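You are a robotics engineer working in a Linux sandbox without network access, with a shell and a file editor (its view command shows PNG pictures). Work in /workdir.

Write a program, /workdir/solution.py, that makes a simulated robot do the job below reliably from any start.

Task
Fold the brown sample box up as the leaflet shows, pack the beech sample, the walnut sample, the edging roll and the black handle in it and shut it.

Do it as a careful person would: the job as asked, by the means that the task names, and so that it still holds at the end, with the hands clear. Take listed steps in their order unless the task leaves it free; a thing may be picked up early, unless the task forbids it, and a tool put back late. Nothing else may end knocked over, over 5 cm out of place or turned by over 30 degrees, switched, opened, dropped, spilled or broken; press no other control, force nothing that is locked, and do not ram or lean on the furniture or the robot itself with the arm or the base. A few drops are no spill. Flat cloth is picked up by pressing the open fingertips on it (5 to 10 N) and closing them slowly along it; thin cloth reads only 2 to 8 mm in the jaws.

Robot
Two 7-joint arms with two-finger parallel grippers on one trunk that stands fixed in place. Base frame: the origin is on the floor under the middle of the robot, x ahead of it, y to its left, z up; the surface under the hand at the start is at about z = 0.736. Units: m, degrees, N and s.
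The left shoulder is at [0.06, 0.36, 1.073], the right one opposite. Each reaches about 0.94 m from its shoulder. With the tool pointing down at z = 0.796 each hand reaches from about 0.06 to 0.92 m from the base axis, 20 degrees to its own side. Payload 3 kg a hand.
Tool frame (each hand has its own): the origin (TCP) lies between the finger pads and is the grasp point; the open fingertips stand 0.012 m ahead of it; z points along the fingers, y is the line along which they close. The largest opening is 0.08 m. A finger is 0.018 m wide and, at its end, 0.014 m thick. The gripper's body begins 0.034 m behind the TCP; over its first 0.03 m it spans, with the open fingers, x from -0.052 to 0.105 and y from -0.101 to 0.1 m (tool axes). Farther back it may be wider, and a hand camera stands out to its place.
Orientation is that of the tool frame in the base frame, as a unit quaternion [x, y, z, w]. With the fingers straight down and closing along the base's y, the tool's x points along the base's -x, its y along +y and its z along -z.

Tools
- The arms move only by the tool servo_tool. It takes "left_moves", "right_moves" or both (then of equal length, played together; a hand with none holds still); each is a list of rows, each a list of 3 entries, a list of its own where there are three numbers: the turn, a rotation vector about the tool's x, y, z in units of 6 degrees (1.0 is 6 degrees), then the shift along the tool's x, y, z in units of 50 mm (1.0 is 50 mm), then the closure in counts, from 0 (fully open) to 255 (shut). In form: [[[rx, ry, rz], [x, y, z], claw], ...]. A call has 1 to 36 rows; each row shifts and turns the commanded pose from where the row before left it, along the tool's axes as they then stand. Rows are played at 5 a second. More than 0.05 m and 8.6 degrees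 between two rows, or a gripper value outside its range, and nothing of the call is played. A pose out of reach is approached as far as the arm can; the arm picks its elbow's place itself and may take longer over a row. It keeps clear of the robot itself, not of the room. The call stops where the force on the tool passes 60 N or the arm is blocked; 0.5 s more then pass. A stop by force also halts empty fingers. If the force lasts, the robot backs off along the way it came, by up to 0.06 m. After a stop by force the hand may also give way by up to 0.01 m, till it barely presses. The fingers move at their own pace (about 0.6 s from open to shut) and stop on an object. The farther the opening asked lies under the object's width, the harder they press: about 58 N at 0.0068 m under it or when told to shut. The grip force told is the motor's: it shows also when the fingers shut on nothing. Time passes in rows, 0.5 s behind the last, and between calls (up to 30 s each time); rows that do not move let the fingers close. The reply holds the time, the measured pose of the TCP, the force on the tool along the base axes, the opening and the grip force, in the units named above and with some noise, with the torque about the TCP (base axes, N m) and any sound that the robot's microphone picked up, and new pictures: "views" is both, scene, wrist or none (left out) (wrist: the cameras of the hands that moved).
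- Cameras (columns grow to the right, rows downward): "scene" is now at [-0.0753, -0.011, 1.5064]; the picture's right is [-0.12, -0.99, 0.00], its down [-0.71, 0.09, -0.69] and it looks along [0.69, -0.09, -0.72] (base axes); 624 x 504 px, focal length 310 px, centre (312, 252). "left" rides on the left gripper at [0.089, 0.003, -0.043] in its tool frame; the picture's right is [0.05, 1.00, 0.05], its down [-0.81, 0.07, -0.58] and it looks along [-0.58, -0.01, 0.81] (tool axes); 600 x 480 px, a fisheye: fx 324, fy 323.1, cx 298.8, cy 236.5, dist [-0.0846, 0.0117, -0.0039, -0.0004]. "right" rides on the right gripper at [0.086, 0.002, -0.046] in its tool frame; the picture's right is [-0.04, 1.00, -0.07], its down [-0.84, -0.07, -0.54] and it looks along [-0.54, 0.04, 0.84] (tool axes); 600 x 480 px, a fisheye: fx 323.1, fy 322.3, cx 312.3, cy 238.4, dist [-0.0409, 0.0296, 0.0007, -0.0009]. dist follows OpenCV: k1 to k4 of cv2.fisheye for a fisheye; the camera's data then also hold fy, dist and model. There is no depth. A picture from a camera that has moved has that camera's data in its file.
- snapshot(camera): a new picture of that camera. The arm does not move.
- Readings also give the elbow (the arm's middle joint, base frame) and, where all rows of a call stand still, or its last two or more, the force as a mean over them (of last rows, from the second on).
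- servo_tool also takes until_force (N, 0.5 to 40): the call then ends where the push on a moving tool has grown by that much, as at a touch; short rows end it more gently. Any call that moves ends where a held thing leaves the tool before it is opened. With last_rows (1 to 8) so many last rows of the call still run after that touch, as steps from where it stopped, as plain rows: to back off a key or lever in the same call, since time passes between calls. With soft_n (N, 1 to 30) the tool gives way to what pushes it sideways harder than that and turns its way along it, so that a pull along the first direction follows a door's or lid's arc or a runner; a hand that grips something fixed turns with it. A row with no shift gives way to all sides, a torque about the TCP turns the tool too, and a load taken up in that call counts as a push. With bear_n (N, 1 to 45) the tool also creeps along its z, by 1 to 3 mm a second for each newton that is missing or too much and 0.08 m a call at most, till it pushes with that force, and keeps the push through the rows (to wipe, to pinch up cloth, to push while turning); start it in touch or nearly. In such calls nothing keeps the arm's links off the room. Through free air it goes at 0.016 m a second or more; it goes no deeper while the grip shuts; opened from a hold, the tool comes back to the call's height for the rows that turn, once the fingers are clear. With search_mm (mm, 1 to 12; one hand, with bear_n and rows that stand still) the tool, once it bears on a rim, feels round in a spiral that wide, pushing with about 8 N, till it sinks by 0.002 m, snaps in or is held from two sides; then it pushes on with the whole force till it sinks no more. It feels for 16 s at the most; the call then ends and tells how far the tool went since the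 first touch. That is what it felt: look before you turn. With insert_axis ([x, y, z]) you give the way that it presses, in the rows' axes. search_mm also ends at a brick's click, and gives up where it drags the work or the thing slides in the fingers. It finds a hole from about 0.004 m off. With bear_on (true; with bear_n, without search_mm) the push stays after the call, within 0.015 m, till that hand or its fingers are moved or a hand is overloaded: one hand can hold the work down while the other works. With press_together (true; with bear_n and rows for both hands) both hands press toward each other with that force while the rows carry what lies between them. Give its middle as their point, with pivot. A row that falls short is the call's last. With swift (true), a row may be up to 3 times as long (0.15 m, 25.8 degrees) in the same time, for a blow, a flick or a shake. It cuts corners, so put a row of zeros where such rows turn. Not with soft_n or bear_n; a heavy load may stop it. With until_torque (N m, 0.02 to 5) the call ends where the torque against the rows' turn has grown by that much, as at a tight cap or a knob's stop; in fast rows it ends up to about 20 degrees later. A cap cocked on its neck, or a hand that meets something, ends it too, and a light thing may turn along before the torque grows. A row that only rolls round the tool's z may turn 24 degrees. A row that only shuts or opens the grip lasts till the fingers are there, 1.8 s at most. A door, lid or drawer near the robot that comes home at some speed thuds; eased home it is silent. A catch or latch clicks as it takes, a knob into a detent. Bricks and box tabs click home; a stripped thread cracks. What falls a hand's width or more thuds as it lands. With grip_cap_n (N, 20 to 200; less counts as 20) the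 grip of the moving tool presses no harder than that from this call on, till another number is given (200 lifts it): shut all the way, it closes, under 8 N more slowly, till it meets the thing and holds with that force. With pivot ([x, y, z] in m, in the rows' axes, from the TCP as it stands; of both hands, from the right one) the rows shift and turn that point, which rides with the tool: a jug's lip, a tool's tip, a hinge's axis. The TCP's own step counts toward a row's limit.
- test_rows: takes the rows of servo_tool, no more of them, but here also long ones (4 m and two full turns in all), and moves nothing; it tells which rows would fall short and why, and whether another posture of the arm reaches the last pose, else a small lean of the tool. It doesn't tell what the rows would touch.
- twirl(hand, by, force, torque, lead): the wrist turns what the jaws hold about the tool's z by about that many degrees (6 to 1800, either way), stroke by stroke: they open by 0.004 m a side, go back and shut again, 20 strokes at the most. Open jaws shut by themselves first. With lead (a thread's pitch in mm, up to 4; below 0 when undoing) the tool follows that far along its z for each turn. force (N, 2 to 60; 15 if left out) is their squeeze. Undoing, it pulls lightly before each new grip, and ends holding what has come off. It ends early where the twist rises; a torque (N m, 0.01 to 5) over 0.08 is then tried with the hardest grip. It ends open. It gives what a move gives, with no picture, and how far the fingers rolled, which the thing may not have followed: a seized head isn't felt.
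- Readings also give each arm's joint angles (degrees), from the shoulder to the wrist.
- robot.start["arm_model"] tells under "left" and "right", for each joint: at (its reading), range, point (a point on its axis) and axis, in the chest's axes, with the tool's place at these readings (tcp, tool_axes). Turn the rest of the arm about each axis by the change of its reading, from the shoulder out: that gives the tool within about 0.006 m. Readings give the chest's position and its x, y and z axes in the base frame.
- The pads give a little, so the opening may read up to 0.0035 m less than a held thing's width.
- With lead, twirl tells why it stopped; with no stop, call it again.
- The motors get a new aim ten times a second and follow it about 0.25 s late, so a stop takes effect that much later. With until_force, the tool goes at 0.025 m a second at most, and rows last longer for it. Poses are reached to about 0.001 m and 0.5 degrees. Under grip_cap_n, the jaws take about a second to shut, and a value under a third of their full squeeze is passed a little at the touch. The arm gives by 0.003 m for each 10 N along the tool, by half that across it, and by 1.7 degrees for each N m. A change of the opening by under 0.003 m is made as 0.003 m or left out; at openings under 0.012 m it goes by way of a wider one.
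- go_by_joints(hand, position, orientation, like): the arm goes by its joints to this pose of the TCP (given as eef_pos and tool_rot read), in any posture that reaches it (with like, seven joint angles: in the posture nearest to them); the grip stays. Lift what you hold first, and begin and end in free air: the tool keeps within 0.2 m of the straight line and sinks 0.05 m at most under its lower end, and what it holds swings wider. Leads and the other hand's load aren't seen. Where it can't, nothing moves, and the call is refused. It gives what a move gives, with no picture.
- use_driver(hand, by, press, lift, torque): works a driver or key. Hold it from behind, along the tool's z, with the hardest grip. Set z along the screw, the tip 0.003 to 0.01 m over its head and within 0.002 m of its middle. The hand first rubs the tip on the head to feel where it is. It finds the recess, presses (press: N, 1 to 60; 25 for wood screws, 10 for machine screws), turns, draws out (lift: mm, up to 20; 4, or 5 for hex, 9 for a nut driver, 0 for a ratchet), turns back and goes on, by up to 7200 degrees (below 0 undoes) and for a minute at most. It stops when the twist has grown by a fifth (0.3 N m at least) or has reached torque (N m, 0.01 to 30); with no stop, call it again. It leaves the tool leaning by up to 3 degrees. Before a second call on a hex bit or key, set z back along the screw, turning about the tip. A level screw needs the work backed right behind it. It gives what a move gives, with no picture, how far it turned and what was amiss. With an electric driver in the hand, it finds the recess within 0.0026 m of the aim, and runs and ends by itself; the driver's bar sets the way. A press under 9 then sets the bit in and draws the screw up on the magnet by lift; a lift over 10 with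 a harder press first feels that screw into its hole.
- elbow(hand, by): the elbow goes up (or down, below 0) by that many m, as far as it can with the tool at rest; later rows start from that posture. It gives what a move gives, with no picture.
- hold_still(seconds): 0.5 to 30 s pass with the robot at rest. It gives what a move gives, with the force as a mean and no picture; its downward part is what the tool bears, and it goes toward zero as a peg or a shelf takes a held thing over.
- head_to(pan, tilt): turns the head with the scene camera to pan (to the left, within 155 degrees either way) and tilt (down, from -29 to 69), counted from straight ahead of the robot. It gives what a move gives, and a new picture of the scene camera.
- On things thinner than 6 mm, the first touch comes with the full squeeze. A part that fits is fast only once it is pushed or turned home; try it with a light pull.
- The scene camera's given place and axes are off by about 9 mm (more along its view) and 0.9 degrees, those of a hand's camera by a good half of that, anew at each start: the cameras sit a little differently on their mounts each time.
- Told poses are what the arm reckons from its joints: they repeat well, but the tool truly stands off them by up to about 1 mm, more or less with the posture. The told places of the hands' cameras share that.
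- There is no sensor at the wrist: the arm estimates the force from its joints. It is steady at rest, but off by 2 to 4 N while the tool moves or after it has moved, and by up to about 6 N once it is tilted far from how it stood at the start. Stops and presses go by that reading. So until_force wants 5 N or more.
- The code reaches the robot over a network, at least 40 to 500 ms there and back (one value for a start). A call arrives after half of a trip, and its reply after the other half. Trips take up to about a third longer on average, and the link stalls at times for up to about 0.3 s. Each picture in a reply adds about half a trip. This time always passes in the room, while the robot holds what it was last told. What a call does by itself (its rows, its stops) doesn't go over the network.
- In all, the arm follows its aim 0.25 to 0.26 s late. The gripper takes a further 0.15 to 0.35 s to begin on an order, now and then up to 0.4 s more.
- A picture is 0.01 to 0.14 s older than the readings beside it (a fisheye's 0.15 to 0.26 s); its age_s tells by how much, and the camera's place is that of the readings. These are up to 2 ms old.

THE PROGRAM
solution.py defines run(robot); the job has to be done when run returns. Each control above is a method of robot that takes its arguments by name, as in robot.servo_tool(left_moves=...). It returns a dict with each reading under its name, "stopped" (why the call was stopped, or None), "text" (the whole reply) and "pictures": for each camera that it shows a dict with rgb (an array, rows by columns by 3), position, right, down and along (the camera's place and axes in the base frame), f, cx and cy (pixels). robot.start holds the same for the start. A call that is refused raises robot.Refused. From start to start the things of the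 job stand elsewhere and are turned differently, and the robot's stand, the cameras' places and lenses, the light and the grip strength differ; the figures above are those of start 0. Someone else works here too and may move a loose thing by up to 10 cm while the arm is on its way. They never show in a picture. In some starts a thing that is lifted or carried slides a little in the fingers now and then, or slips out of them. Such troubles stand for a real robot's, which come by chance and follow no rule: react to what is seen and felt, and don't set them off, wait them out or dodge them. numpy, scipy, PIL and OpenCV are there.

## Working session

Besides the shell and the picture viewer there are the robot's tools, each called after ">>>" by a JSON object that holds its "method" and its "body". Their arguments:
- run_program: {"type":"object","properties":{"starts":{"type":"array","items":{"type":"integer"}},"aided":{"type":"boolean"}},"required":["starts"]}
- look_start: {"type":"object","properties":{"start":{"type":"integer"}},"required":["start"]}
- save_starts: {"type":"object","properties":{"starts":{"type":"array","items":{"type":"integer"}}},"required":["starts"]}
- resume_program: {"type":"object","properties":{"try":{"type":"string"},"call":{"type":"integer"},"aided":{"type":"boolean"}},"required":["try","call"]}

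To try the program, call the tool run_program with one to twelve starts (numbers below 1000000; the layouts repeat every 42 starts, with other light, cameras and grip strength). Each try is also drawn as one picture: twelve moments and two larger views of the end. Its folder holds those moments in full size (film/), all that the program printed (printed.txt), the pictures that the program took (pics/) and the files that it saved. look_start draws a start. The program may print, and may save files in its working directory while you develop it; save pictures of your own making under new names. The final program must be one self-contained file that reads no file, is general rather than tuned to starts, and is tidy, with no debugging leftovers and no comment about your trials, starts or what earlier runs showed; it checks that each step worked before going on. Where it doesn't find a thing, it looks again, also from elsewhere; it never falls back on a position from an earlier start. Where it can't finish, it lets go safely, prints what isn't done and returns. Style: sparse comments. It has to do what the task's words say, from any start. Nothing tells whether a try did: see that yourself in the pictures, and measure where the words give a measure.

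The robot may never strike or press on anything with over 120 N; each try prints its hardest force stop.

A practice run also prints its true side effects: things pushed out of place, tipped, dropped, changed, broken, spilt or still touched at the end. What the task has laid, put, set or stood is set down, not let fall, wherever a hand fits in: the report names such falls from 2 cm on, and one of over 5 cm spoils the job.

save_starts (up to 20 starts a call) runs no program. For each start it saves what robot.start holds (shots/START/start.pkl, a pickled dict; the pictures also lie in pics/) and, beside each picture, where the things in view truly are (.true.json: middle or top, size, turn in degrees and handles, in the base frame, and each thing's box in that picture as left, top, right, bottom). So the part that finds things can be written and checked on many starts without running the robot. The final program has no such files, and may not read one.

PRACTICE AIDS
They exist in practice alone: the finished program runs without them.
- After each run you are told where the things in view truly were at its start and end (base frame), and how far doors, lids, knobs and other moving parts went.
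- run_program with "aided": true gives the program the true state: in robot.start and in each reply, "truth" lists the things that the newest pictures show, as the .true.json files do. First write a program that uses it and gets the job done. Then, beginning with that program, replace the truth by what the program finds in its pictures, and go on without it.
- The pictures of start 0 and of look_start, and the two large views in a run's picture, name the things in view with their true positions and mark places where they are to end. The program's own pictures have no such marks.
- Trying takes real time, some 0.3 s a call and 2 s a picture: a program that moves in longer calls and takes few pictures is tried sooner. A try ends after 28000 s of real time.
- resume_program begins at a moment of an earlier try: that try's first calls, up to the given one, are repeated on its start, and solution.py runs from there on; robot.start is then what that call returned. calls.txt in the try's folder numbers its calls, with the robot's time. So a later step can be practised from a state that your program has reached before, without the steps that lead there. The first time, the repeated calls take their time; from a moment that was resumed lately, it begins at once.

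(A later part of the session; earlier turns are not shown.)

```bash
cd /workdir; cat > dev/tr.py <<'E'
import json,glob,pickle,numpy as np
def truth(i):
    T={}
    for f in glob.glob(f'/workdir/shots/{i}/pics/*.true.json'):
        for t in json.load(open(f))['things']: T[t['name']]=t
    return T
def start(i): return pickle.load(open(f'/workdir/shots/{i}/start.pkl','rb'))
ALL=list(range(46))+[84,85]
E
python3 -c "
import sys; sys.path.insert(0,'dev')
from tr import *
from collections import defaultdict
D=defaultdict(list)
for i in ALL:
    T=truth(i); b=T['brown sample box']; s=start(i)
    print(i,b['centre'],b['size'],b['yaw'],[ (n[:4],t['centre'][:2]) for n,t in T.items() if n[:4] in('beec','waln','edgi','blac')], [(t['centre'],t['yaw']) for n,t in T.items() if n[:4]=='leaf'])
    a=np.radians(b['yaw']); R=np.array([[np.cos(a),np.sin(a),0],[-np.sin(a),np.cos(a),0],[0,0,1]])
    for n,t in T.items():
        if 'pivot' in t:
            D[n].append(np.r_[R@(np.array(t['centre'])-b['centre']),R@(np.array(t['pivot'])-b['centre']),R@np.array(t['axis'])/1000,R@(np.array(t.get('handles',[b['centre']])[0])-b['centre'])])
np.set_printoptions(precision=1,suppress=True,linewidth=200)
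for n,v in D.items(): print(n[17:].ljust(20),len(v),np.mean(v,0)*1000,np.std(v,0).max()*1000)
print(set(n for i in ALL for n in truth(i)))
"
```

```text
0 [0.551, 0.012, 0.737] [0.173, 0.163, 0.003] 82.0 [('beec', [0.739, -0.143]), ('waln', [0.663, -0.218]), ('edgi', [0.682, -0.309]), ('blac', [0.889, -0.161])] []
1 [0.561, 0.126, 0.74] [0.173, 0.163, 0.003] 78.0 [('beec', [0.806, 0.046]), ('waln', [0.561, -0.17]), ('edgi', [0.692, -0.074]), ('blac', [0.825, -0.092])] []
2 [0.607, 0.265, 0.737] [0.173, 0.163, 0.003] 20.0 [('beec', [0.786, -0.261]), ('waln', [0.629, 0.001]), ('edgi', [0.824, 0.033]), ('blac', [0.606, -0.103])] []
3 [0.546, 0.1, 0.745] [0.173, 0.163, 0.003] -14.0 [('beec', [0.645, -0.274]), ('waln', [0.691, -0.333]), ('edgi', [0.67, -0.15]), ('blac', [0.822, -0.26])] []
4 [0.558, 0.116, 0.736] [0.173, 0.163, 0.003] 1.0 [('beec', [0.639, -0.237]), ('waln', [0.686, -0.139]), ('edgi', [0.759, -0.167]), ('blac', [0.851, -0.031])] [([0.927, 0.231, 0.868], -86.0)]
5 [0.589, 0.085, 0.745] [0.173, 0.163, 0.003] 146.0 [('beec', [0.687, -0.238]), ('waln', [0.804, -0.152]), ('edgi', [0.631, -0.322]), ('blac', [0.743, -0.37])] []
6 [0.676, 0.177, 0.738] [0.173, 0.163, 0.003] 33.0 [('beec', [0.817, -0.293]), ('waln', [0.562, -0.114]), ('edgi', [0.767, -0.17]), ('blac', [0.481, -0.233])] []
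7 [0.569, 0.203, 0.751] [0.173, 0.163, 0.003] 99.0 [('beec', [0.769, -0.117]), ('waln', [0.618, -0.124]), ('edgi', [0.514, -0.207]), ('blac', [0.734, -0.243])] []
8 [0.557, 0.146, 0.74] [0.173, 0.163, 0.003] -15.0 [('beec', [0.469, -0.07]), ('waln', [0.768, 0.04]), ('edgi', [0.647, -0.162]), ('blac', [0.862, -0.009])] []
9 [0.644, 0.31, 0.744] [0.173, 0.163, 0.003] 20.0 [('beec', [0.509, -0.046]), ('waln', [0.672, -0.044]), ('edgi', [0.493, 0.08]), ('blac', [0.738, -0.126])] []
10 [0.609, 0.009, 0.744] [0.173, 0.163, 0.003] -3.0 [('beec', [0.834, -0.131]), ('waln', [0.712, -0.248]), ('edgi', [0.826, -0.275]), ('blac', [0.582, -0.337])] []
11 [0.554, 0.129, 0.743] [0.173, 0.163, 0.003] 43.0 [('beec', [0.719, -0.056]), ('waln', [0.72, -0.28]), ('edgi', [0.508, -0.219]), ('blac', [0.536, -0.102])] []
12 [0.607, 0.144, 0.739] [0.173, 0.163, 0.003] 42.0 [('beec', [0.77, -0.007]), ('waln', [0.608, -0.181]), ('edgi', [0.564, -0.061]), ('blac', [0.77, -0.16])] []
13 [0.668, 0.215, 0.741] [0.173, 0.163, 0.003] 109.0 [('beec', [0.732, -0.202]), ('waln', [0.73, -0.027]), ('edgi', [0.586, -0.207]), ('blac', [0.559, -0.042])] []
14 [0.605, 0.275, 0.741] [0.173, 0.163, 0.003] -17.0 [('beec', [0.696, -0.026]), ('waln', [0.761, -0.179]), ('edgi', [0.525, -0.026]), ('blac', [0.844, 0.088])] []
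15 [0.558, 0.191, 0.742] [0.173, 0.163, 0.003] -29.0 [('beec', [0.653, -0.187]), ('waln', [0.643, -0.276]), ('edgi', [0.685, -0.089]), ('blac', [0.718, -0.299])] []
16 [0.492, 0.123, 0.749] [0.173, 0.163, 0.003] 27.0 [('beec', [0.697, 0.025]), ('waln', [0.664, -0.277]), ('edgi', [0.606, -0.137]), ('blac', [0.756, -0.198])] []
17 [0.679, 0.168, 0.735] [0.173, 0.163, 0.003] -12.0 [('beec', [0.839, 0.009]), ('waln', [0.799, -0.207]), ('edgi', [0.731, -0.054]), ('blac', [0.525, -0.099])] []
18 [0.539, 0.189, 0.748] [0.173, 0.163, 0.003] 13.0 [('beec', [0.819, -0.05]), ('waln', [0.728, 0.04]), ('edgi', [0.538, -0.088]), ('blac', [0.679, -0.188])] []
19 [0.599, 0.091, 0.749] [0.173, 0.163, 0.003] 109.0 [('beec', [0.752, -0.269]), ('waln', [0.795, -0.032]), ('edgi', [0.572, -0.17]), ('blac', [0.736, -0.164])] []
20 [0.655, 0.138, 0.745] [0.173, 0.163, 0.003] 34.0 [('beec', [0.715, -0.135]), ('waln', [0.609, -0.124]), ('edgi', [0.875, -0.163]), ('blac', [0.505, -0.01])] []
21 [0.664, 0.164, 0.736] [0.173, 0.163, 0.003] 49.0 [('beec', [0.64, -0.154]), ('waln', [0.859, -0.021]), ('edgi', [0.636, -0.044]), ('blac', [0.759, -0.015])] []
22 [0.682, 0.057, 0.75] [0.173, 0.163, 0.003] 9.0 [('beec', [0.715, -0.166]), ('waln', [0.63, -0.243]), ('edgi', [0.784, -0.365]), ('blac', [0.822, -0.254])] []
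23 [0.71, 0.0, 0.74] [0.173, 0.163, 0.003] -14.0 [('beec', [0.53, -0.37]), ('waln', [0.707, -0.428]), ('edgi', [0.775, -0.347]), ('blac', [0.628, -0.273])] []
24 [0.614, 0.277, 0.74] [0.173, 0.163, 0.003] -3.0 [('beec', [0.753, 0.001]), ('waln', [0.867, -0.045]), ('edgi', [0.494, 0.027]), ('blac', [0.623, -0.176])] []
25 [0.663, 0.19, 0.738] [0.173, 0.163, 0.003] -3.0 [('beec', [0.528, -0.047]), ('waln', [0.661, -0.295]), ('edgi', [0.784, -0.119]), ('blac', [0.597, -0.173])] [([0.906, 0.222, 0.869], -86.0)]
26 [0.478, 0.223, 0.746] [0.173, 0.163, 0.003] -13.0 [('beec', [0.766, -0.003]), ('waln', [0.632, -0.061]), ('edgi', [0.761, -0.104]), ('blac', [0.633, -0.177])] []
27 [0.626, -0.001, 0.734] [0.173, 0.163, 0.003] 108.0 [('beec', [0.608, -0.248]), ('waln', [0.695, -0.217]), ('edgi', [0.931, -0.292]), ('blac', [0.781, -0.301])] []
28 [0.597, 0.133, 0.732] [0.173, 0.163, 0.003] 136.0 [('beec', [0.838, -0.144]), ('waln', [0.715, -0.109]), ('edgi', [0.673, -0.18]), ('blac', [0.846, -0.243])] []
29 [0.629, 0.287, 0.75] [0.173, 0.163, 0.003] 37.0 [('beec', [0.748, -0.072]), ('waln', [0.62, -0.081]), ('edgi', [0.802, -0.145]), ('blac', [0.653, -0.195])] []
30 [0.654, 0.046, 0.737] [0.173, 0.163, 0.003] 2.0 [('beec', [0.742, -0.326]), ('waln', [0.636, -0.358]), ('edgi', [0.817, -0.153]), ('blac', [0.74, -0.254])] []
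31 [0.585, 0.226, 0.732] [0.173, 0.163, 0.003] 132.0 [('beec', [0.586, -0.101]), ('waln', [0.839, -0.223]), ('edgi', [0.586, -0.192]), ('blac', [0.656, 0.006])] []
32 [0.56, 0.122, 0.749] [0.173, 0.163, 0.003] 100.0 [('beec', [0.496, -0.17]), ('waln', [0.699, -0.28]), ('edgi', [0.683, -0.053]), ('blac', [0.663, -0.179])] []
33 [0.596, 0.166, 0.746] [0.173, 0.163, 0.003] 61.0 [('beec', [0.637, -0.118]), ('waln', [0.684, -0.234]), ('edgi', [0.51, -0.037]), ('blac', [0.813, -0.03])] []
34 [0.662, -0.063, 0.736] [0.173, 0.163, 0.003] 105.0 [('beec', [0.855, -0.215]), ('waln', [0.622, -0.313]), ('edgi', [0.803, -0.357]), ('blac', [0.665, -0.276])] [([0.966, 0.099, 0.868], -92.0)]
35 [0.632, 0.199, 0.744] [0.173, 0.163, 0.003] 66.0 [('beec', [0.731, -0.087]), ('waln', [0.562, -0.091]), ('edgi', [0.676, -0.246]), ('blac', [0.848, -0.112])] []
36 [0.666, 0.176, 0.74] [0.173, 0.163, 0.003] 57.0 [('beec', [0.79, -0.261]), ('waln', [0.649, -0.258]), ('edgi', [0.694, -0.039]), ('blac', [0.515, -0.073])] []
37 [0.568, 0.213, 0.743] [0.173, 0.163, 0.003] -11.0 [('beec', [0.519, -0.021]), ('waln', [0.769, -0.123]), ('edgi', [0.679, -0.106]), ('blac', [0.643, -0.233])] []
38 [0.622, 0.219, 0.739] [0.173, 0.163, 0.003] 33.0 [('beec', [0.61, -0.021]), ('waln', [0.495, -0.07]), ('edgi', [0.646, -0.157]), ('blac', [0.703, -0.049])] []
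39 [0.559, 0.1, 0.75] [0.173, 0.163, 0.003] 18.0 [('beec', [0.752, -0.258]), ('waln', [0.623, -0.312]), ('edgi', [0.489, -0.311]), ('blac', [0.581, -0.157])] []
40 [0.54, -0.037, 0.733] [0.173, 0.163, 0.003] 81.0 [('beec', [0.827, -0.225]), ('waln', [0.571, -0.335]), ('edgi', [0.662, -0.399]), ('blac', [0.83, -0.351])] [([0.969, 0.043, 0.865], -93.0)]
41 [0.633, 0.256, 0.744] [0.173, 0.163, 0.003] 23.0 [('beec', [0.586, 0.042]), ('waln', [0.787, 0.012]), ('edgi', [0.642, -0.089]), ('blac', [0.696, -0.008])] []
42 [0.551, 0.012, 0.737] [0.173, 0.163, 0.003] 82.0 [('beec', [0.739, -0.143]), ('waln', [0.663, -0.218]), ('edgi', [0.682, -0.309]), ('blac', [0.889, -0.161])] [([0.951, 0.1, 0.868], -96.0)]
43 [0.561, 0.126, 0.74] [0.173, 0.163, 0.003] 78.0 [('beec', [0.806, 0.046]), ('waln', [0.561, -0.17]), ('edgi', [0.692, -0.074]), ('blac', [0.825, -0.092])] []
44 [0.607, 0.265, 0.737] [0.173, 0.163, 0.003] 20.0 [('beec', [0.786, -0.261]), ('waln', [0.629, 0.001]), ('edgi', [0.824, 0.033]), ('blac', [0.606, -0.103])] []
45 [0.546, 0.1, 0.745] [0.173, 0.163, 0.003] -14.0 [('beec', [0.645, -0.274]), ('waln', [0.691, -0.333]), ('edgi', [0.67, -0.15]), ('blac', [0.822, -0.26])] [([0.929, 0.081, 0.877], -86.0)]
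84 [0.551, 0.012, 0.737] [0.173, 0.163, 0.003] 82.0 [('beec', [0.739, -0.143]), ('waln', [0.663, -0.218]), ('edgi', [0.682, -0.309]), ('blac', [0.889, -0.161])] []
85 [0.561, 0.126, 0.74] [0.173, 0.163, 0.003] 78.0 [('beec', [0.806, 0.046]), ('waln', [0.561, -0.17]), ('edgi', [0.692, -0.074]), ('blac', [0.825, -0.092])] []
right side           43 [111.2   0.    0.   86.6   0.1   0.    0.   -1.    0.    0.    0.    0. ] 0.6951246842191495
right front ear      24 [ 111.3 -107.3    0.   111.8  -77.9    0.    -1.    -0.     0.   107.  -129.9    0. ] 0.6986268241402269
right back ear       40 [110.9 105.9   0.  111.8  78.4   0.    1.    0.    0.  106.7 126.9   0. ] 0.8359203536355118
front wall           35 [   0.1 -106.2    0.     0.   -81.6    0.    -1.    -0.     0.     0.     0.     0. ] 0.7116091419326033
wall top             31 [   0.  -134.3    0.     0.1 -130.5    0.    -1.    -0.     0.     0.     0.     0. ] 0.7715197534939031
back wall            45 [  0.1 106.4   0.    0.1  81.6   0.    1.    0.    0.    0.    0.    0. ] 0.6934935147749713
inner wall           21 [   0.2 -161.6    0.     0.2 -137.4    0.    -1.    -0.     0.     0.1 -177.7    0. ] 0.9771139629956294
left side            43 [-111.1    0.     0.   -86.5    0.1    0.    -0.     1.     0.     0.     0.     0. ] 0.6112963374862158
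left front ear       28 [-111.  -107.6    0.  -111.7  -78.3    0.    -1.    -0.     0.  -101.1 -130.2    0. ] 0.8330606371470175
right lid wing       23 [100.8 210.8   0.   81.9 207.6   0.    0.   -1.    0.  114.9 222.1   0. ] 1.281930612929659
lid                  32 [  0.2 207.3   0.    0.1 130.8   0.    1.   -0.    0.    0.    0.    0. ] 1.199550072865357
left back ear        39 [-110.9  105.8    0.  -111.7   78.4    0.     1.    -0.     0.  -101.1  126.8    0. ] 0.7615133277881618
left lid wing        25 [-100.7  210.6    0.   -81.8  207.5    0.     0.     1.     0.  -114.9  221.9    0. ] 1.2248309243137878
lid flap             9 [ -0.3 303.9   0.   -0.1 284.1   0.    1.    0.    0.   -0.2 316.9   0. ] 1.670247348438986
{'brown sample box right side', 'edging roll', 'brown sample box left side', 'aerial coupler', 'brown sample box right front ear', 'brown sample box left back ear', 'brown sample box back wall', 'brown sample box lid flap', 'brown sample box inner wall', 'brown sample box wall top', 'walnut sample', 'large grommet cover', 'brown sample box left front ear', 'brown sample box right back ear', 'beech sample', 'leaflet', 'brown sample box right lid wing', 'brown sample box inside', 'large grommet', 'brown sample box front wall', 'black handle', 'brown sample box left lid wing', 'brown sample box lid', 'brown sample box'}
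```

```bash
cd /workdir; cat > lib.py <<'E'
import numpy as np, pickle, time
from scipy.spatial.transform import Rotation as Rot
np.set_printoptions(precision=4, suppress=True, linewidth=200)
HANDS=('left','right')
def Rz(d): return Rot.from_euler('z',d,degrees=True).as_matrix()
def Rx(d): return Rot.from_euler('x',d,degrees=True).as_matrix()
def Ry(d): return Rot.from_euler('y',d,degrees=True).as_matrix()
DOWN=np.diag([-1.,1.,-1.])
class Bot:
    def __init__(s,robot):
        s.r=robot; s.last=robot.start; s.T={}
        s.cmd={}; s.gap={}
        for h in HANDS:
            s.cmd[h]=s.pose(h); s.gap[h]=s.last[h+'_finger_gap']
        s.note(robot.start)
    def note(s,rep):
        s.last=rep
        t=rep.get('truth')
        if t:
            for th in (t['things'] if isinstance(t,dict) and 'things' in t else t):
                if isinstance(th,dict): s.T[th['name'].replace('brown sample ','').replace('box ','')]=th
        return rep
    def pose(s,h): return np.array(s.last[h+'_eef_pos']),Rot.from_quat(s.last[h+'_tool_rot']).as_matrix()
    def force(s,h): return np.array(s.last[h+'_force'])
    def move(s,left=None,right=None,step=0.04,turn=8.0,**kw):
        """left/right: list of (pos,R,gap)"""
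        P={h:p for h,p in (('left',left),('right',right)) if p is not None}
        cur={h:(*s.cmd[h],s.gap[h]) for h in P}
        rows={h:[] for h in P}
        n=max(len(p) for p in P.values())
        for i in range(n):
            tg={}
            k=1
            for h,p in P.items():
                w=p[min(i,len(p)-1)]
                w=tuple(cur[h][j] if (j>=len(w) or w[j] is None) else w[j] for j in range(3))
                tg[h]=(np.array(w[0],float),w[1],w[2])
                k=max(k,int(np.ceil(np.linalg.norm(tg[h][0]-cur[h][0])/step-1e-6)),int(np.ceil(np.degrees(Rot.from_matrix(cur[h][1].T@w[1]).magnitude())/turn-1e-6)))
            for h in P:
                p0,R0,g0=cur[h]; p1,R1,g1=tg[h]
                rv=Rot.from_matrix(R0.T@R1).as_rotvec()/k
                for j in range(k):
                    Rj=R0@Rot.from_rotvec(rv*j).as_matrix()
                    rows[h].append([(np.degrees(rv)/6).tolist(),(Rj.T@(p1-p0)/k/0.05).tolist(),int(round(np.clip(255*(1-g1/0.08),0,255)))])
                cur[h]=tg[h]
        N=len(next(iter(rows.values())))
        for a in range(0,N,36):
            rep=s.note(s.r.servo_tool(**{h+'_moves':rows[h][a:a+36] for h in P},**kw))
            if rep['stopped']:
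                print('STOP',rep['stopped'])
                for h in P: s.cmd[h]=s.pose(h); s.gap[h]=cur[h][2]
                return rep
        for h in P: s.cmd[h]=cur[h][:2]; s.gap[h]=cur[h][2]
        return rep
    def err(s,h):
        p,R=s.pose(h)
        return (p-s.cmd[h][0])*1000, np.degrees(Rot.from_matrix(R@s.cmd[h][1].T).as_rotvec())
    def snap(s,c): return s.note(s.r.snapshot(camera=c))['pictures'][c]
E
cat > solution.py <<'E'
import sys,os
sys.path.insert(0,'/workdir')
from lib import *
def run(robot):
    print(os.getcwd(), os.listdir('.'))
    print(robot.start.get('truth'))
    print([a for a in dir(robot) if a[0]!='_'])
    b=Bot(robot)
    t=time.time()
    rep=b.move(left=[([0.62,0.10,0.95],Ry(-25)@DOWN)])
    print(rep['text'], time.time()-t); print(b.err('left')); print(rep.keys())
    b.snap('left')
    rep=b.move(left=[([0.72,0.10,0.90],Ry(-25)@DOWN)]); print(b.err('left'))
    b.snap('left')
    rep=b.move(left=[([0.66,0.0,0.88],Ry(25)@DOWN)]); print(b.err('left'))
    b.snap('left')
    rep=b.move(left=[([0.45,0.03,0.88],Ry(25)@DOWN)]); print(b.err('left'))
    b.snap('left')
    rep=b.move(left=[([0.5,0.08,0.95],DOWN,0.0)],right=[([0.5,-0.12,0.87],Rz(90)@Ry(-50)@DOWN)]); print(b.err('left'),b.err('right')); print(rep['text'])
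    b.snap('right'); b.snap('scene'); b.snap('left')
    rep=b.move(left=[([0.5,0.08,0.95],Rz(-90)@DOWN,0.0)]); print(b.err('left'))
    b.snap('right')
    rep=b.move(left=[([0.5,0.08,0.95],Rz(-90)@DOWN,0.04)]); print(b.err('left'))
    b.snap('right'); b.snap('scene')
    print(b.last['text']); print(b.last.get('truth'))
E
```

```text
(no output)
```

>>> {"method": "run_program", "body": {"starts": [0], "aided": true}}

```text
start 0: the program ran to its end; ended at 16 s after 17 calls; force stops 0; side effects: none; picture: runs/004_start0/film.png
truly, at the start (base frame, m): brown sample box middle [0.551, 0.012, 0.737], turned 82.0 degrees; beech sample middle [0.739, -0.143, 0.745], turned -3.0 degrees; brown sample box inside top [0.549, 0.012, 0.738], turned 82.0 degrees; walnut sample middle [0.663, -0.218, 0.745], turned 61.0 degrees; edging roll middle [0.682, -0.309, 0.746], turned -154.0 degrees; black handle middle [0.889, -0.161, 0.742], turned 94.0 degrees; brown sample box right side middle [0.566, 0.122, 0.737], turned to 0.0 degrees (shut 90.0, open 0.0); brown sample box right front ear middle [0.672, 0.108, 0.737], turned to -0.0 degrees (shut 90.0, open 0.0); brown sample box right back ear middle [0.461, 0.136, 0.737], turned to 0.0 degrees (shut 90.0, open 0.0); brown sample box front wall middle [0.656, -0.002, 0.737], turned to -0.0 degrees (shut 90.0, open 0.0); brown sample box wall top middle [0.684, -0.006, 0.737], turned to -0.0 degrees (shut 90.0, open 0.0); brown sample box back wall middle [0.445, 0.026, 0.737], turned to -0.0 degrees (shut 90.0, open 0.0); brown sample box inner wall middle [0.711, -0.01, 0.737], turned to 0.0 degrees (shut 90.0, open 0.0); brown sample box left side middle [0.536, -0.098, 0.737],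 turned to 0.0 degrees (shut 90.0, open 0.0); brown sample box left front ear middle [0.643, -0.112, 0.737], turned to -0.0 degrees (shut 90.0, open 0.0); brown sample box right lid wing middle [0.356, 0.14, 0.737], turned to 0.0 degrees (shut 90.0, open 0.0)
truly, at the end (base frame, m): brown sample box middle [0.551, 0.012, 0.737], turned 82.0 degrees; beech sample middle [0.739, -0.143, 0.745], turned -3.0 degrees; brown sample box inside top [0.549, 0.012, 0.738], turned 82.0 degrees; walnut sample middle [0.663, -0.218, 0.745], turned 61.0 degrees; edging roll middle [0.682, -0.309, 0.746], turned -154.0 degrees; black handle middle [0.889, -0.161, 0.742], turned 94.0 degrees; brown sample box left side middle [0.536, -0.098, 0.737], turned to 0.0 degrees (shut 90.0, open 0.0); brown sample box left back ear middle [0.431, -0.084, 0.737], turned to 0.0 degrees (shut 90.0, open 0.0); brown sample box left front ear middle [0.643, -0.112, 0.737], turned to -0.0 degrees (shut 90.0, open 0.0); brown sample box back wall middle [0.445, 0.026, 0.737], turned to -0.0 degrees (shut 90.0, open 0.0); brown sample box right back ear middle [0.461, 0.136, 0.737], turned to 0.0 degrees (shut 90.0, open 0.0); brown sample box left lid wing middle [0.329, -0.06, 0.737], turned to 0.0 degrees (shut 90.0, open 0.0); brown sample box right side middle [0.566, 0.122, 0.737], turned to 0.0 degrees (shut 90.0, open 0.0); brown sample box front wall middle [0.656, -0.002, 0.737], turned to -0.0 degrees (shut 90.0, open 0.0); brown sample box wall top middle [0.684, -0.006, 0.737], turned to -0.0 degrees (shut 90.0, open 0.0); brown sample box lid middle [0.345, 0.039, 0.737], turned to 0.0 degrees (shut 90.0, open 0.0)
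truly, parts that move: brown sample box right side turns from 90 (shut) to 0 (open) degrees: 0 at the start, 0 to 0 on the way, 0 at the end; brown sample box right front ear turns from 90 (shut) to 0 (open) degrees: -0 at the start, -0 to -0 on the way, -0 at the end; brown sample box right back ear turns from 90 (shut) to 0 (open) degrees: 0 at the start, 0 to 0 on the way, 0 at the end; brown sample box front wall turns from 90 (shut) to 0 (open) degrees: -0 at the start, -0 to -0 on the way, -0 at the end; brown sample box wall top turns from 90 (shut) to 0 (open) degrees: -0 at the start, -0 to -0 on the way, -0 at the end; brown sample box back wall turns from 90 (shut) to 0 (open) degrees: -0 at the start, -0 to -0 on the way, -0 at the end; brown sample box inner wall turns from 90 (shut) to 0 (open) degrees: 0 at the start, 0 to 0 on the way, 0 at the end; brown sample box left side turns from 90 (shut) to 0 (open) degrees: 0 at the start, 0 to 0 on the way, 0 at the end
}, {'name': 'walnut sample', 'centre': [0.663, -0.218, 0.745], 'size': [0.045, 0.06, 0.019], 'yaw': 61.0, 'tilt': 0, 'foot_top_z': [0.735, 0.754]}, {'name': 'edging roll', 'centre': [0.682, -0.309, 0.746], 'size': [0.044, 0.044, 0.021], 'yaw': -154.0, 'tilt': 0, 'foot_top_z': [0.735, 0.756]}, {'name': 'black handle', 'centre': [0.889, -0.161, 0.742], 'size': [0.013, 0.086, 0.02], 'yaw': 94.0, 'tilt': 90, 'foot_top_z': [0.735, 0.748]}, {'name': 'brown sample box left side', 'centre': [0.536, -0.098, 0.737], 'moves': 'turns', 'axis': [-0.99, 0.13, 0.0], 'pivot': [0.539, -0.074, 0.737], 'now': 0.0, 'shut_open': [90.0, 0.0]}, {'name': 'brown sample box left back ear', 'centre': [0.431, -0.084, 0.737], 'handles': [[0.412, -0.072, 0.737]], 'moves': 'turns', 'axis': [0.13, 0.99, 0.0], 'pivot': [0.459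, -0.089, 0.737], 'now': 0.0, 'shut_open': [90.0, 0.0]}, {'name': 'brown sample box left front ear', 'centre': [0.643, -0.112, 0.737], 'handles': [[0.666, -0.106, 0.737]], 'moves': 'turns', 'axis': [-0.13, -0.99, 0.0], 'pivot': [0.614, -0.109, 0.737], 'now': -0.0, 'shut_open': [90.0, 0.0]}, {'name': 'brown sample box back wall', 'centre': [0.445, 0.026, 0.737], 'moves': 'turns', 'axis': [0.13, 0.99, 0.0], 'pivot': [0.47, 0.023, 0.737], 'now': -0.0, 'shut_open': [90.0, 0.0]}, {'name': 'brown sample box right back ear', 'centre': [0.461, 0.136, 0.737], 'handles': [[0.439, 0.134, 0.737]], 'moves': 'turns', 'axis': [0.13, 0.99, 0.0], 'pivot': [0.488, 0.133, 0.737], 'now': 0.0, 'shut_open': [90.0, 0.0]}, {'name': 'brown sample box left lid wing', 'centre': [0.329, -0.06, 0.737], 'handles': [[0.316, -0.073, 0.737]], 'moves': 'turns', 'axis': [-0.99, 0.13, 0.0], 'pivot': [0.334, -0.042, 0.737], 'now': 0.0, 'shut_open': [90.0, 0.0]}, {'name': 'brown sample box right side', 'centre': [0.566, 0.122, 0.737], 'moves': 'turns', 'axis': [0.99, -0.13, 0.0], 'pivot': [0.562, 0.098, 0.737], 'now': 0.0, 'shut_open': [90.0, 0.0]}, {'name': 'brown sample box front wall', 'centre': [0.656, -0.002, 0.737], 'moves': 'turns', 'axis': [-0.13, -0.99, 0.0], 'pivot': [0.632, 0.001, 0.737], 'now': -0.0, 'shut_open': [90.0, 0.0]}, {'name': 'brown sample box wall top', 'centre': [0.684, -0.006, 0.737], 'moves': 'turns', 'axis': [-0.13, -0.99, 0.0], 'pivot': [0.68, -0.005, 0.737], 'now': -0.0, 'shut_open': [90.0, 0.0]}, {'name': 'brown sample box lid', 'centre': [0.345, 0.039, 0.737], 'moves': 'turns', 'axis': [0.13, 0.99, 0.0], 'pivot': [0.421, 0.029, 0.737], 'now': 0.0, 'shut_open': [90.0, 0.0]}]
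```

```bash
cd /workdir/runs/004_start0; ls . pics film; cut -c1-600 printed.txt; cat calls.txt | cut -c1-200
```

```text
.:
calls.txt
film
film.png
pics
printed.txt
solution.py

film:
00_0s.png
01_0s.png
02_5s.png
03_5s.png
04_11s.png
05_11s.png
06_11s.png
07_11s.png
08_16s.png
09_16s.png
10_16s.png
11_16s.png

pics:
000_left.json
000_left.png
000_right.json
000_right.png
000_scene.json
000_scene.png
002_left.json
002_left.png
004_left.json
004_left.png
007_left.json
007_left.png
009_left.json
009_left.png
012_right.json
012_right.png
013_scene.json
013_scene.png
014_left.json
014_left.png
016_right.json
016_right.png
018_right.json
018_right.png
019_scene.json
019_scene.png
/workdir/runs/004_start0 ['.link', 'solution.py', 'printed.txt', 'pics']
[{'name': 'brown sample box', 'centre': [0.551, 0.012, 0.737], 'size': [0.173, 0.163, 0.003], 'yaw': 82.0, 'tilt': 0, 'foot_top_z': [0.735, 0.738]}, {'name': 'beech sample', 'centre': [0.739, -0.143, 0.745], 'size': [0.045, 0.06, 0.019], 'yaw': -3.0, 'tilt': 0, 'foot_top_z': [0.735, 0.754]}, {'name': 'brown sample box inside', 'top': [0.549, 0.012, 0.738], 'size': [0.146, 0.126], 'yaw': 82.0}, {'name': 'walnut sample', 'centre': [0.663, -0.218, 0.745], 'size': [0.045, 0.06, 0.019], 'yaw': 61.0, 'tilt': 0, 'foot_top_z': [0.735, 0.754]}, {'name': 'edging roll', 'centre': [0.682, -0.309, 0.746], 
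['Refused', 'start']
time_s: 1.5
left_eef_pos: [0.6203, 0.1002, 0.9501]
left_tool_rot: [-0.001, 0.977, 0.0, 0.215]
left_force: [-0.7, 2.2, 0.1]
left_wrist_torque: [-0.34, -0.17, -0.07]
left_finger_gap: 0.0801
left_finger_force: 0.0
left_joint angles: [27.0, 14.2, -2.9, 126.5, -30.1, 18.8, 51.4]
left_elbow: [0.2019, 0.292, 1.359]
right_eef_pos: [0.5654, -0.3528, 1.015]
right_tool_rot: [0.0, 1.0, 0.0, 0.0]
right_force: [-0.3, -0.6, -0.4]
right_wrist_torque: [-0.07, -0.15, 0.06]
right_finger_gap: 0.0801
right_finger_force: 0.1
right_joint angles: [0.8, -3.3, 0.0, 131.3, 0.0, 51.9, 0.8]
right_elbow: [0.1239, -0.3591, 1.393]
left joints allow a turn about the tool's z of: [280.0, -130.0]
chest position: [0.0001, 0.0002, 1.0732]
chest axes: [[1.0, 0.0, 0.0], [0.0, 1.0, -0.0001], [0.0, 0.0001, 1.0]]
head pan, tilt: [-7.0, 46.0] 0.7885644435882568
(array([0.3, 0.2, 0.1]), array([-0.0248,  0.1785,  0.1118]))
dict_keys(['stopped', 'text', 'time_s', 'left_eef_pos', 'left_tool_rot', 'left_force', 'left_wrist_torque', 'left_finger_gap', 'left_finger_force', 'left_joint angles', 'left_elbow', 'right_eef_pos', 'right_tool_rot', 'right_force', 'right_wrist_torque', 'right_finger_gap', 'right_finger_force', 'right_joint angles', 'right_elbow', "left joints allow a turn about the tool's z of", 'chest position', 'chest axes', 'head pan, tilt', 'truth', 'pictures'])
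(array([-0.4, -0.8,  0.1]), array([0.    , 0.1785, 0.    ]))
(array([ 0. , -0.2, -0.3]), array([ 0.    , -0.0419,  0.    ]))
(array([0.1, 0.2, 0.1]), array([-0.1989, -0.1785,  0.1614]))
(array([ 0. , -1.3,  0.1]), array([-0.2292,  0.1146,  0.    ])) (array([-0.3,  0.2, -0.7]), array([-0.025 , -0.3233,  0.1177]))
time_s: 10.7
left_eef_pos: [0.5, 0.0787, 0.9501]
left_tool_rot: [0.0, 1.0, -0.002, -0.001]
left_force: [-0.3, -0.8, 0.1]
left_wrist_torque: [-0.08, -0.03, 0.08]
left_finger_gap: 0.0
left_finger_force: 44.9
left_joint angles: [14.8, 5.5, 17.7, 131.5, -2.1, 43.3, 34.1]
left_elbow: [0.1579, 0.3078, 1.38]
right_eef_pos: [0.4997, -0.1198, 0.8693]
right_tool_rot: [0.642, -0.639, -0.297, -0.3]
right_force: [-0.2, -0.2, 1.1]
right_wrist_torque: [-0.31, -0.48, 0.23]
right_finger_gap: 0.0801
right_finger_force: 0.0
right_joint angles: [13.0, 14.2, 5.3, 138.5, 82.8, 45.9, -143.5]
right_elbow: [0.2109, -0.317, 1.3589]
left joints allow a turn about the tool's z of: [240.0, -80.0]
right joints allow a turn about the tool's z of: [260.0, -60.0]
chest position: [0.0001, -0.0, 1.0732]
chest axes: [[1.0, 0.0, 0.0], [0.0, 1.0, 0.0001], [0.0, -0.0001, 1.0]]
head pan, tilt: [-7.0, 46.0]
(array([ 0.5, -0.9, -0.3]), array([-0.081 ,  0.2431, -0.1621]))
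(array([ 0.5, -1. , -0.3]), array([-0.081 ,  0.2431, -0.1621]))
taken
[{'name': 'brown sample box', 'centre': [0.551, 0.012, 0.737], 'size': [0.173, 0.163, 0.003], 'yaw': 82.0, 'tilt': 0, 'foot_top_z': [0.735, 0.738]}, {'name': 'beech sample', 'centre': [0.739, -0.143, 0.745], 'size': [0.045, 0.06, 0.019], 'yaw': -3.0, 'tilt': 0, 'foot_top_z': [0.735, 0.754]}, {'name': 'brown sample box inside', 'top': [0.549, 0.012, 0.738], 'size': [0.146, 0.126], 'yaw': 82.0}, {'name': 'walnut sample', 'centre': [0.663, -0.218, 0.745], 'size': [0.045, 0.06, 0.019], 'yaw': 61.0, 'tilt': 0, 'foot_top_z': [0.735, 0.754]}, {'name': 'edging roll', 'centre': [0.682, -0.309, 0.746], 
1 1.5 s servo_tool
2 1.6 s snapshot
3 2.8 s servo_tool
4 3.0 s snapshot
5 5.2 s servo_tool
6 5.3 s snapshot
7 7.3 s servo_tool
8 7.4 s snapshot
9 10.7 s servo_tool
10 10.8 s snapshot
11 10.9 s snapshot
12 11.1 s snapshot
13 14.2 s servo_tool
14 14.3 s snapshot
15 15.6 s servo_tool
16 15.7 s snapshot
17 15.8 s snapshot
```

View /workdir/runs/004_start0/film.png

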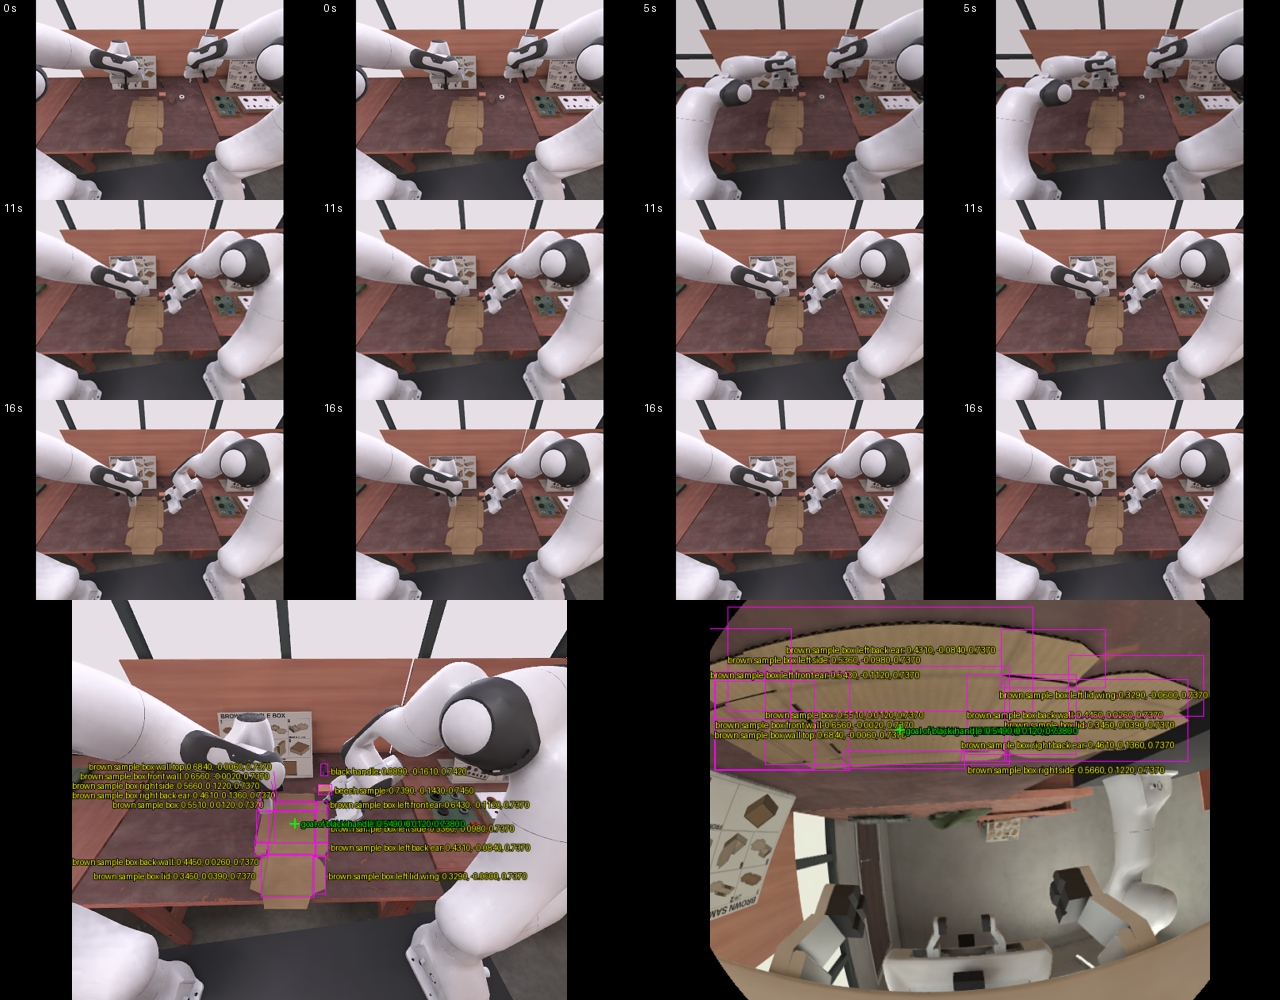

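```bash
cd /workdir; cat > dev/m.py <<'E'
import sys,glob,os
from PIL import Image,ImageDraw
# usage: m.py run(or 'last') cols scale names...
run=sys.argv[1]
runs=sorted(glob.glob('/workdir/runs/*'),key=lambda p:int(os.path.basename(p).split('_')[0]))
d=runs[-1] if run=='last' else [r for r in runs if int(os.path.basename(r).split('_')[0])==int(run)][0]
cols=int(sys.argv[2]); sc=float(sys.argv[3])
fs=[]
for p in sys.argv[4:] or ['*']:
    fs+=[f for f in sorted(glob.glob(f'{d}/pics/*{p}*.png')) if not os.path.basename(f).startswith('000') or p.startswith('000')]
w,h=int(624*sc),int(504*sc)
W=Image.new('RGB',(cols*w,-(-len(fs)//cols)*h))
for i,f in enumerate(fs):
    im=Image.open(f).convert('RGB')
    if 'scene' in f and os.environ.get('CROP'):
        im=im.crop(eval(os.environ['CROP']))
    if 'scene' not in f and not os.environ.get('NOROT'): im=im.rotate(180)
    im=im.resize((w,h),Image.LANCZOS); ImageDraw.Draw(im).text((3,3),os.path.basename(f),fill=(255,255,0))
    W.paste(im,((i%cols)*w,(i//cols)*h))
W.save('/workdir/dev/m.png'); print(d,len(fs))
E
python3 dev/m.py 4 2 1.3 002 004 007 009
```

```text
/workdir/runs/004_start0 4
```

View /workdir/dev/m.png

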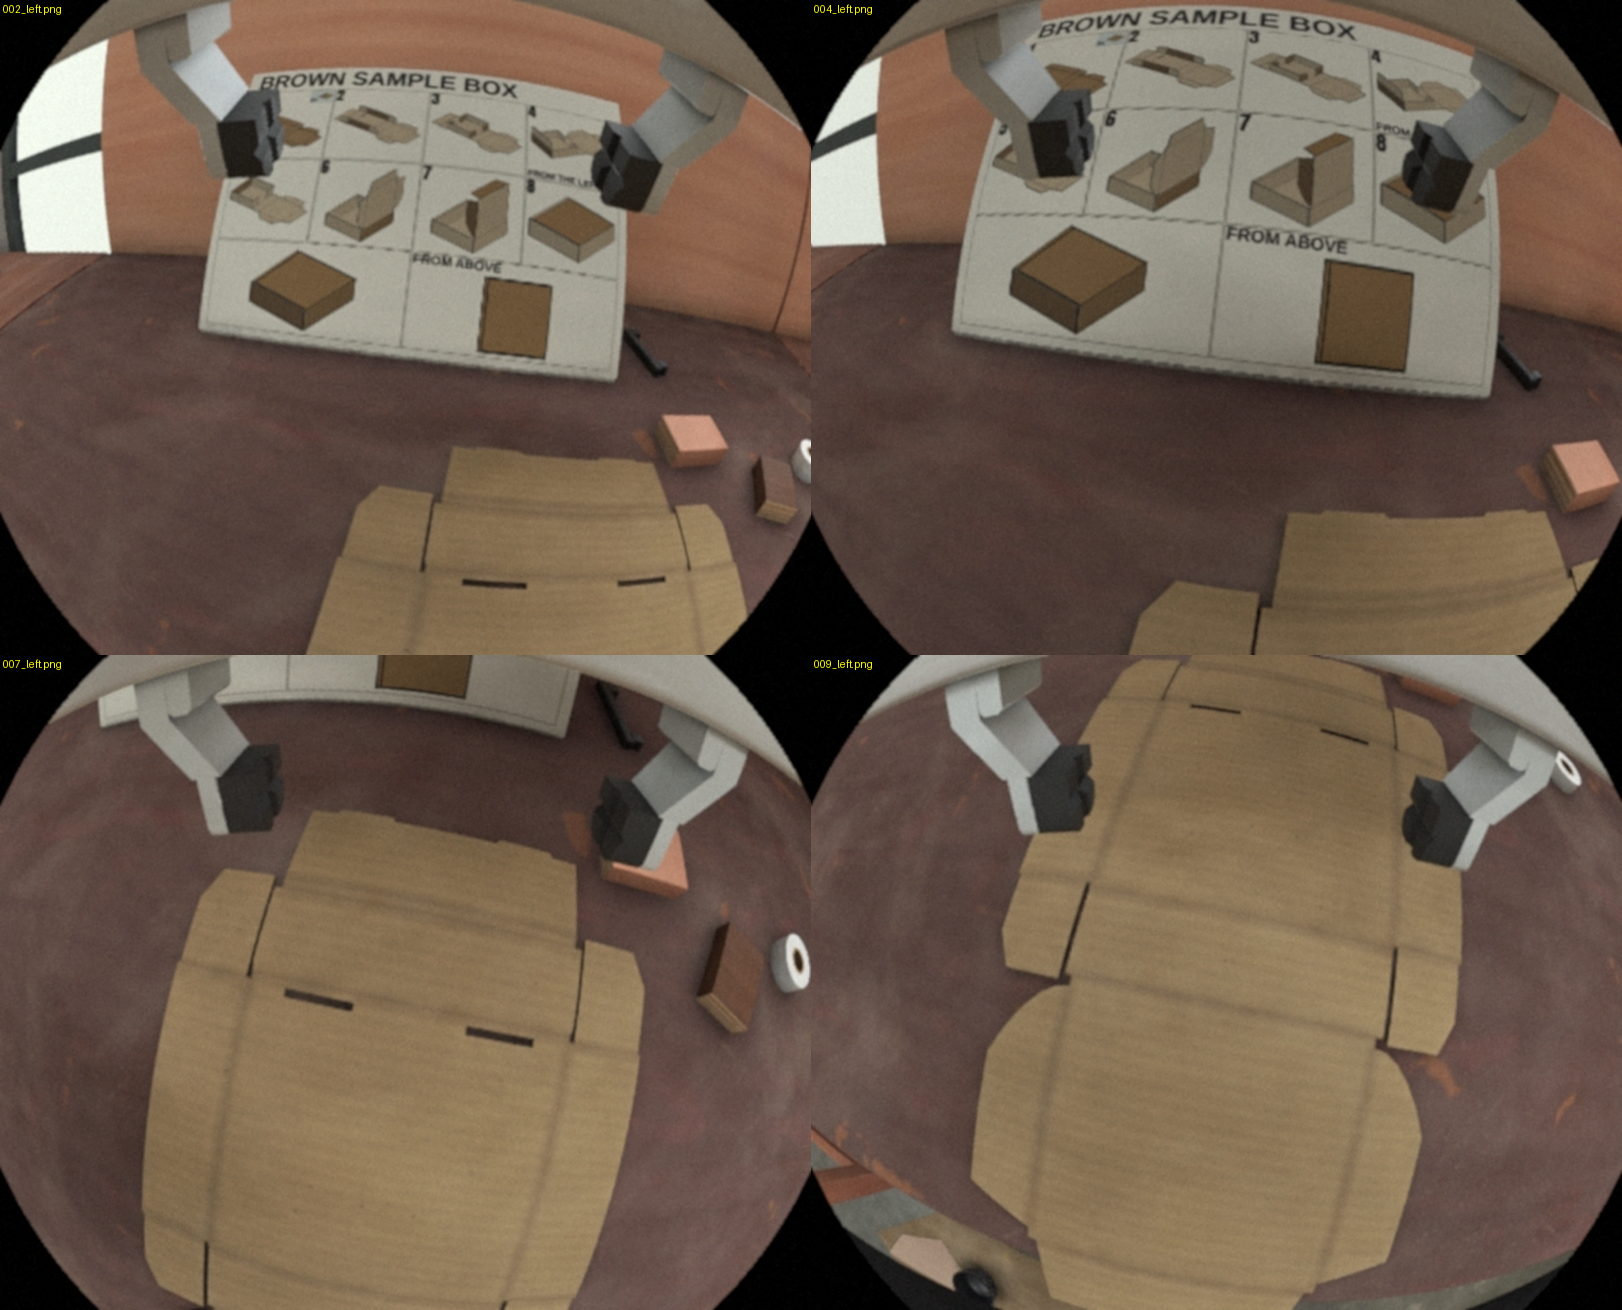

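```bash
cd /workdir; CROP="(220,170,440,348)" python3 dev/m.py 4 3 1.0 012 013 014 016 018 019
```

```text
/workdir/runs/004_start0 6
```

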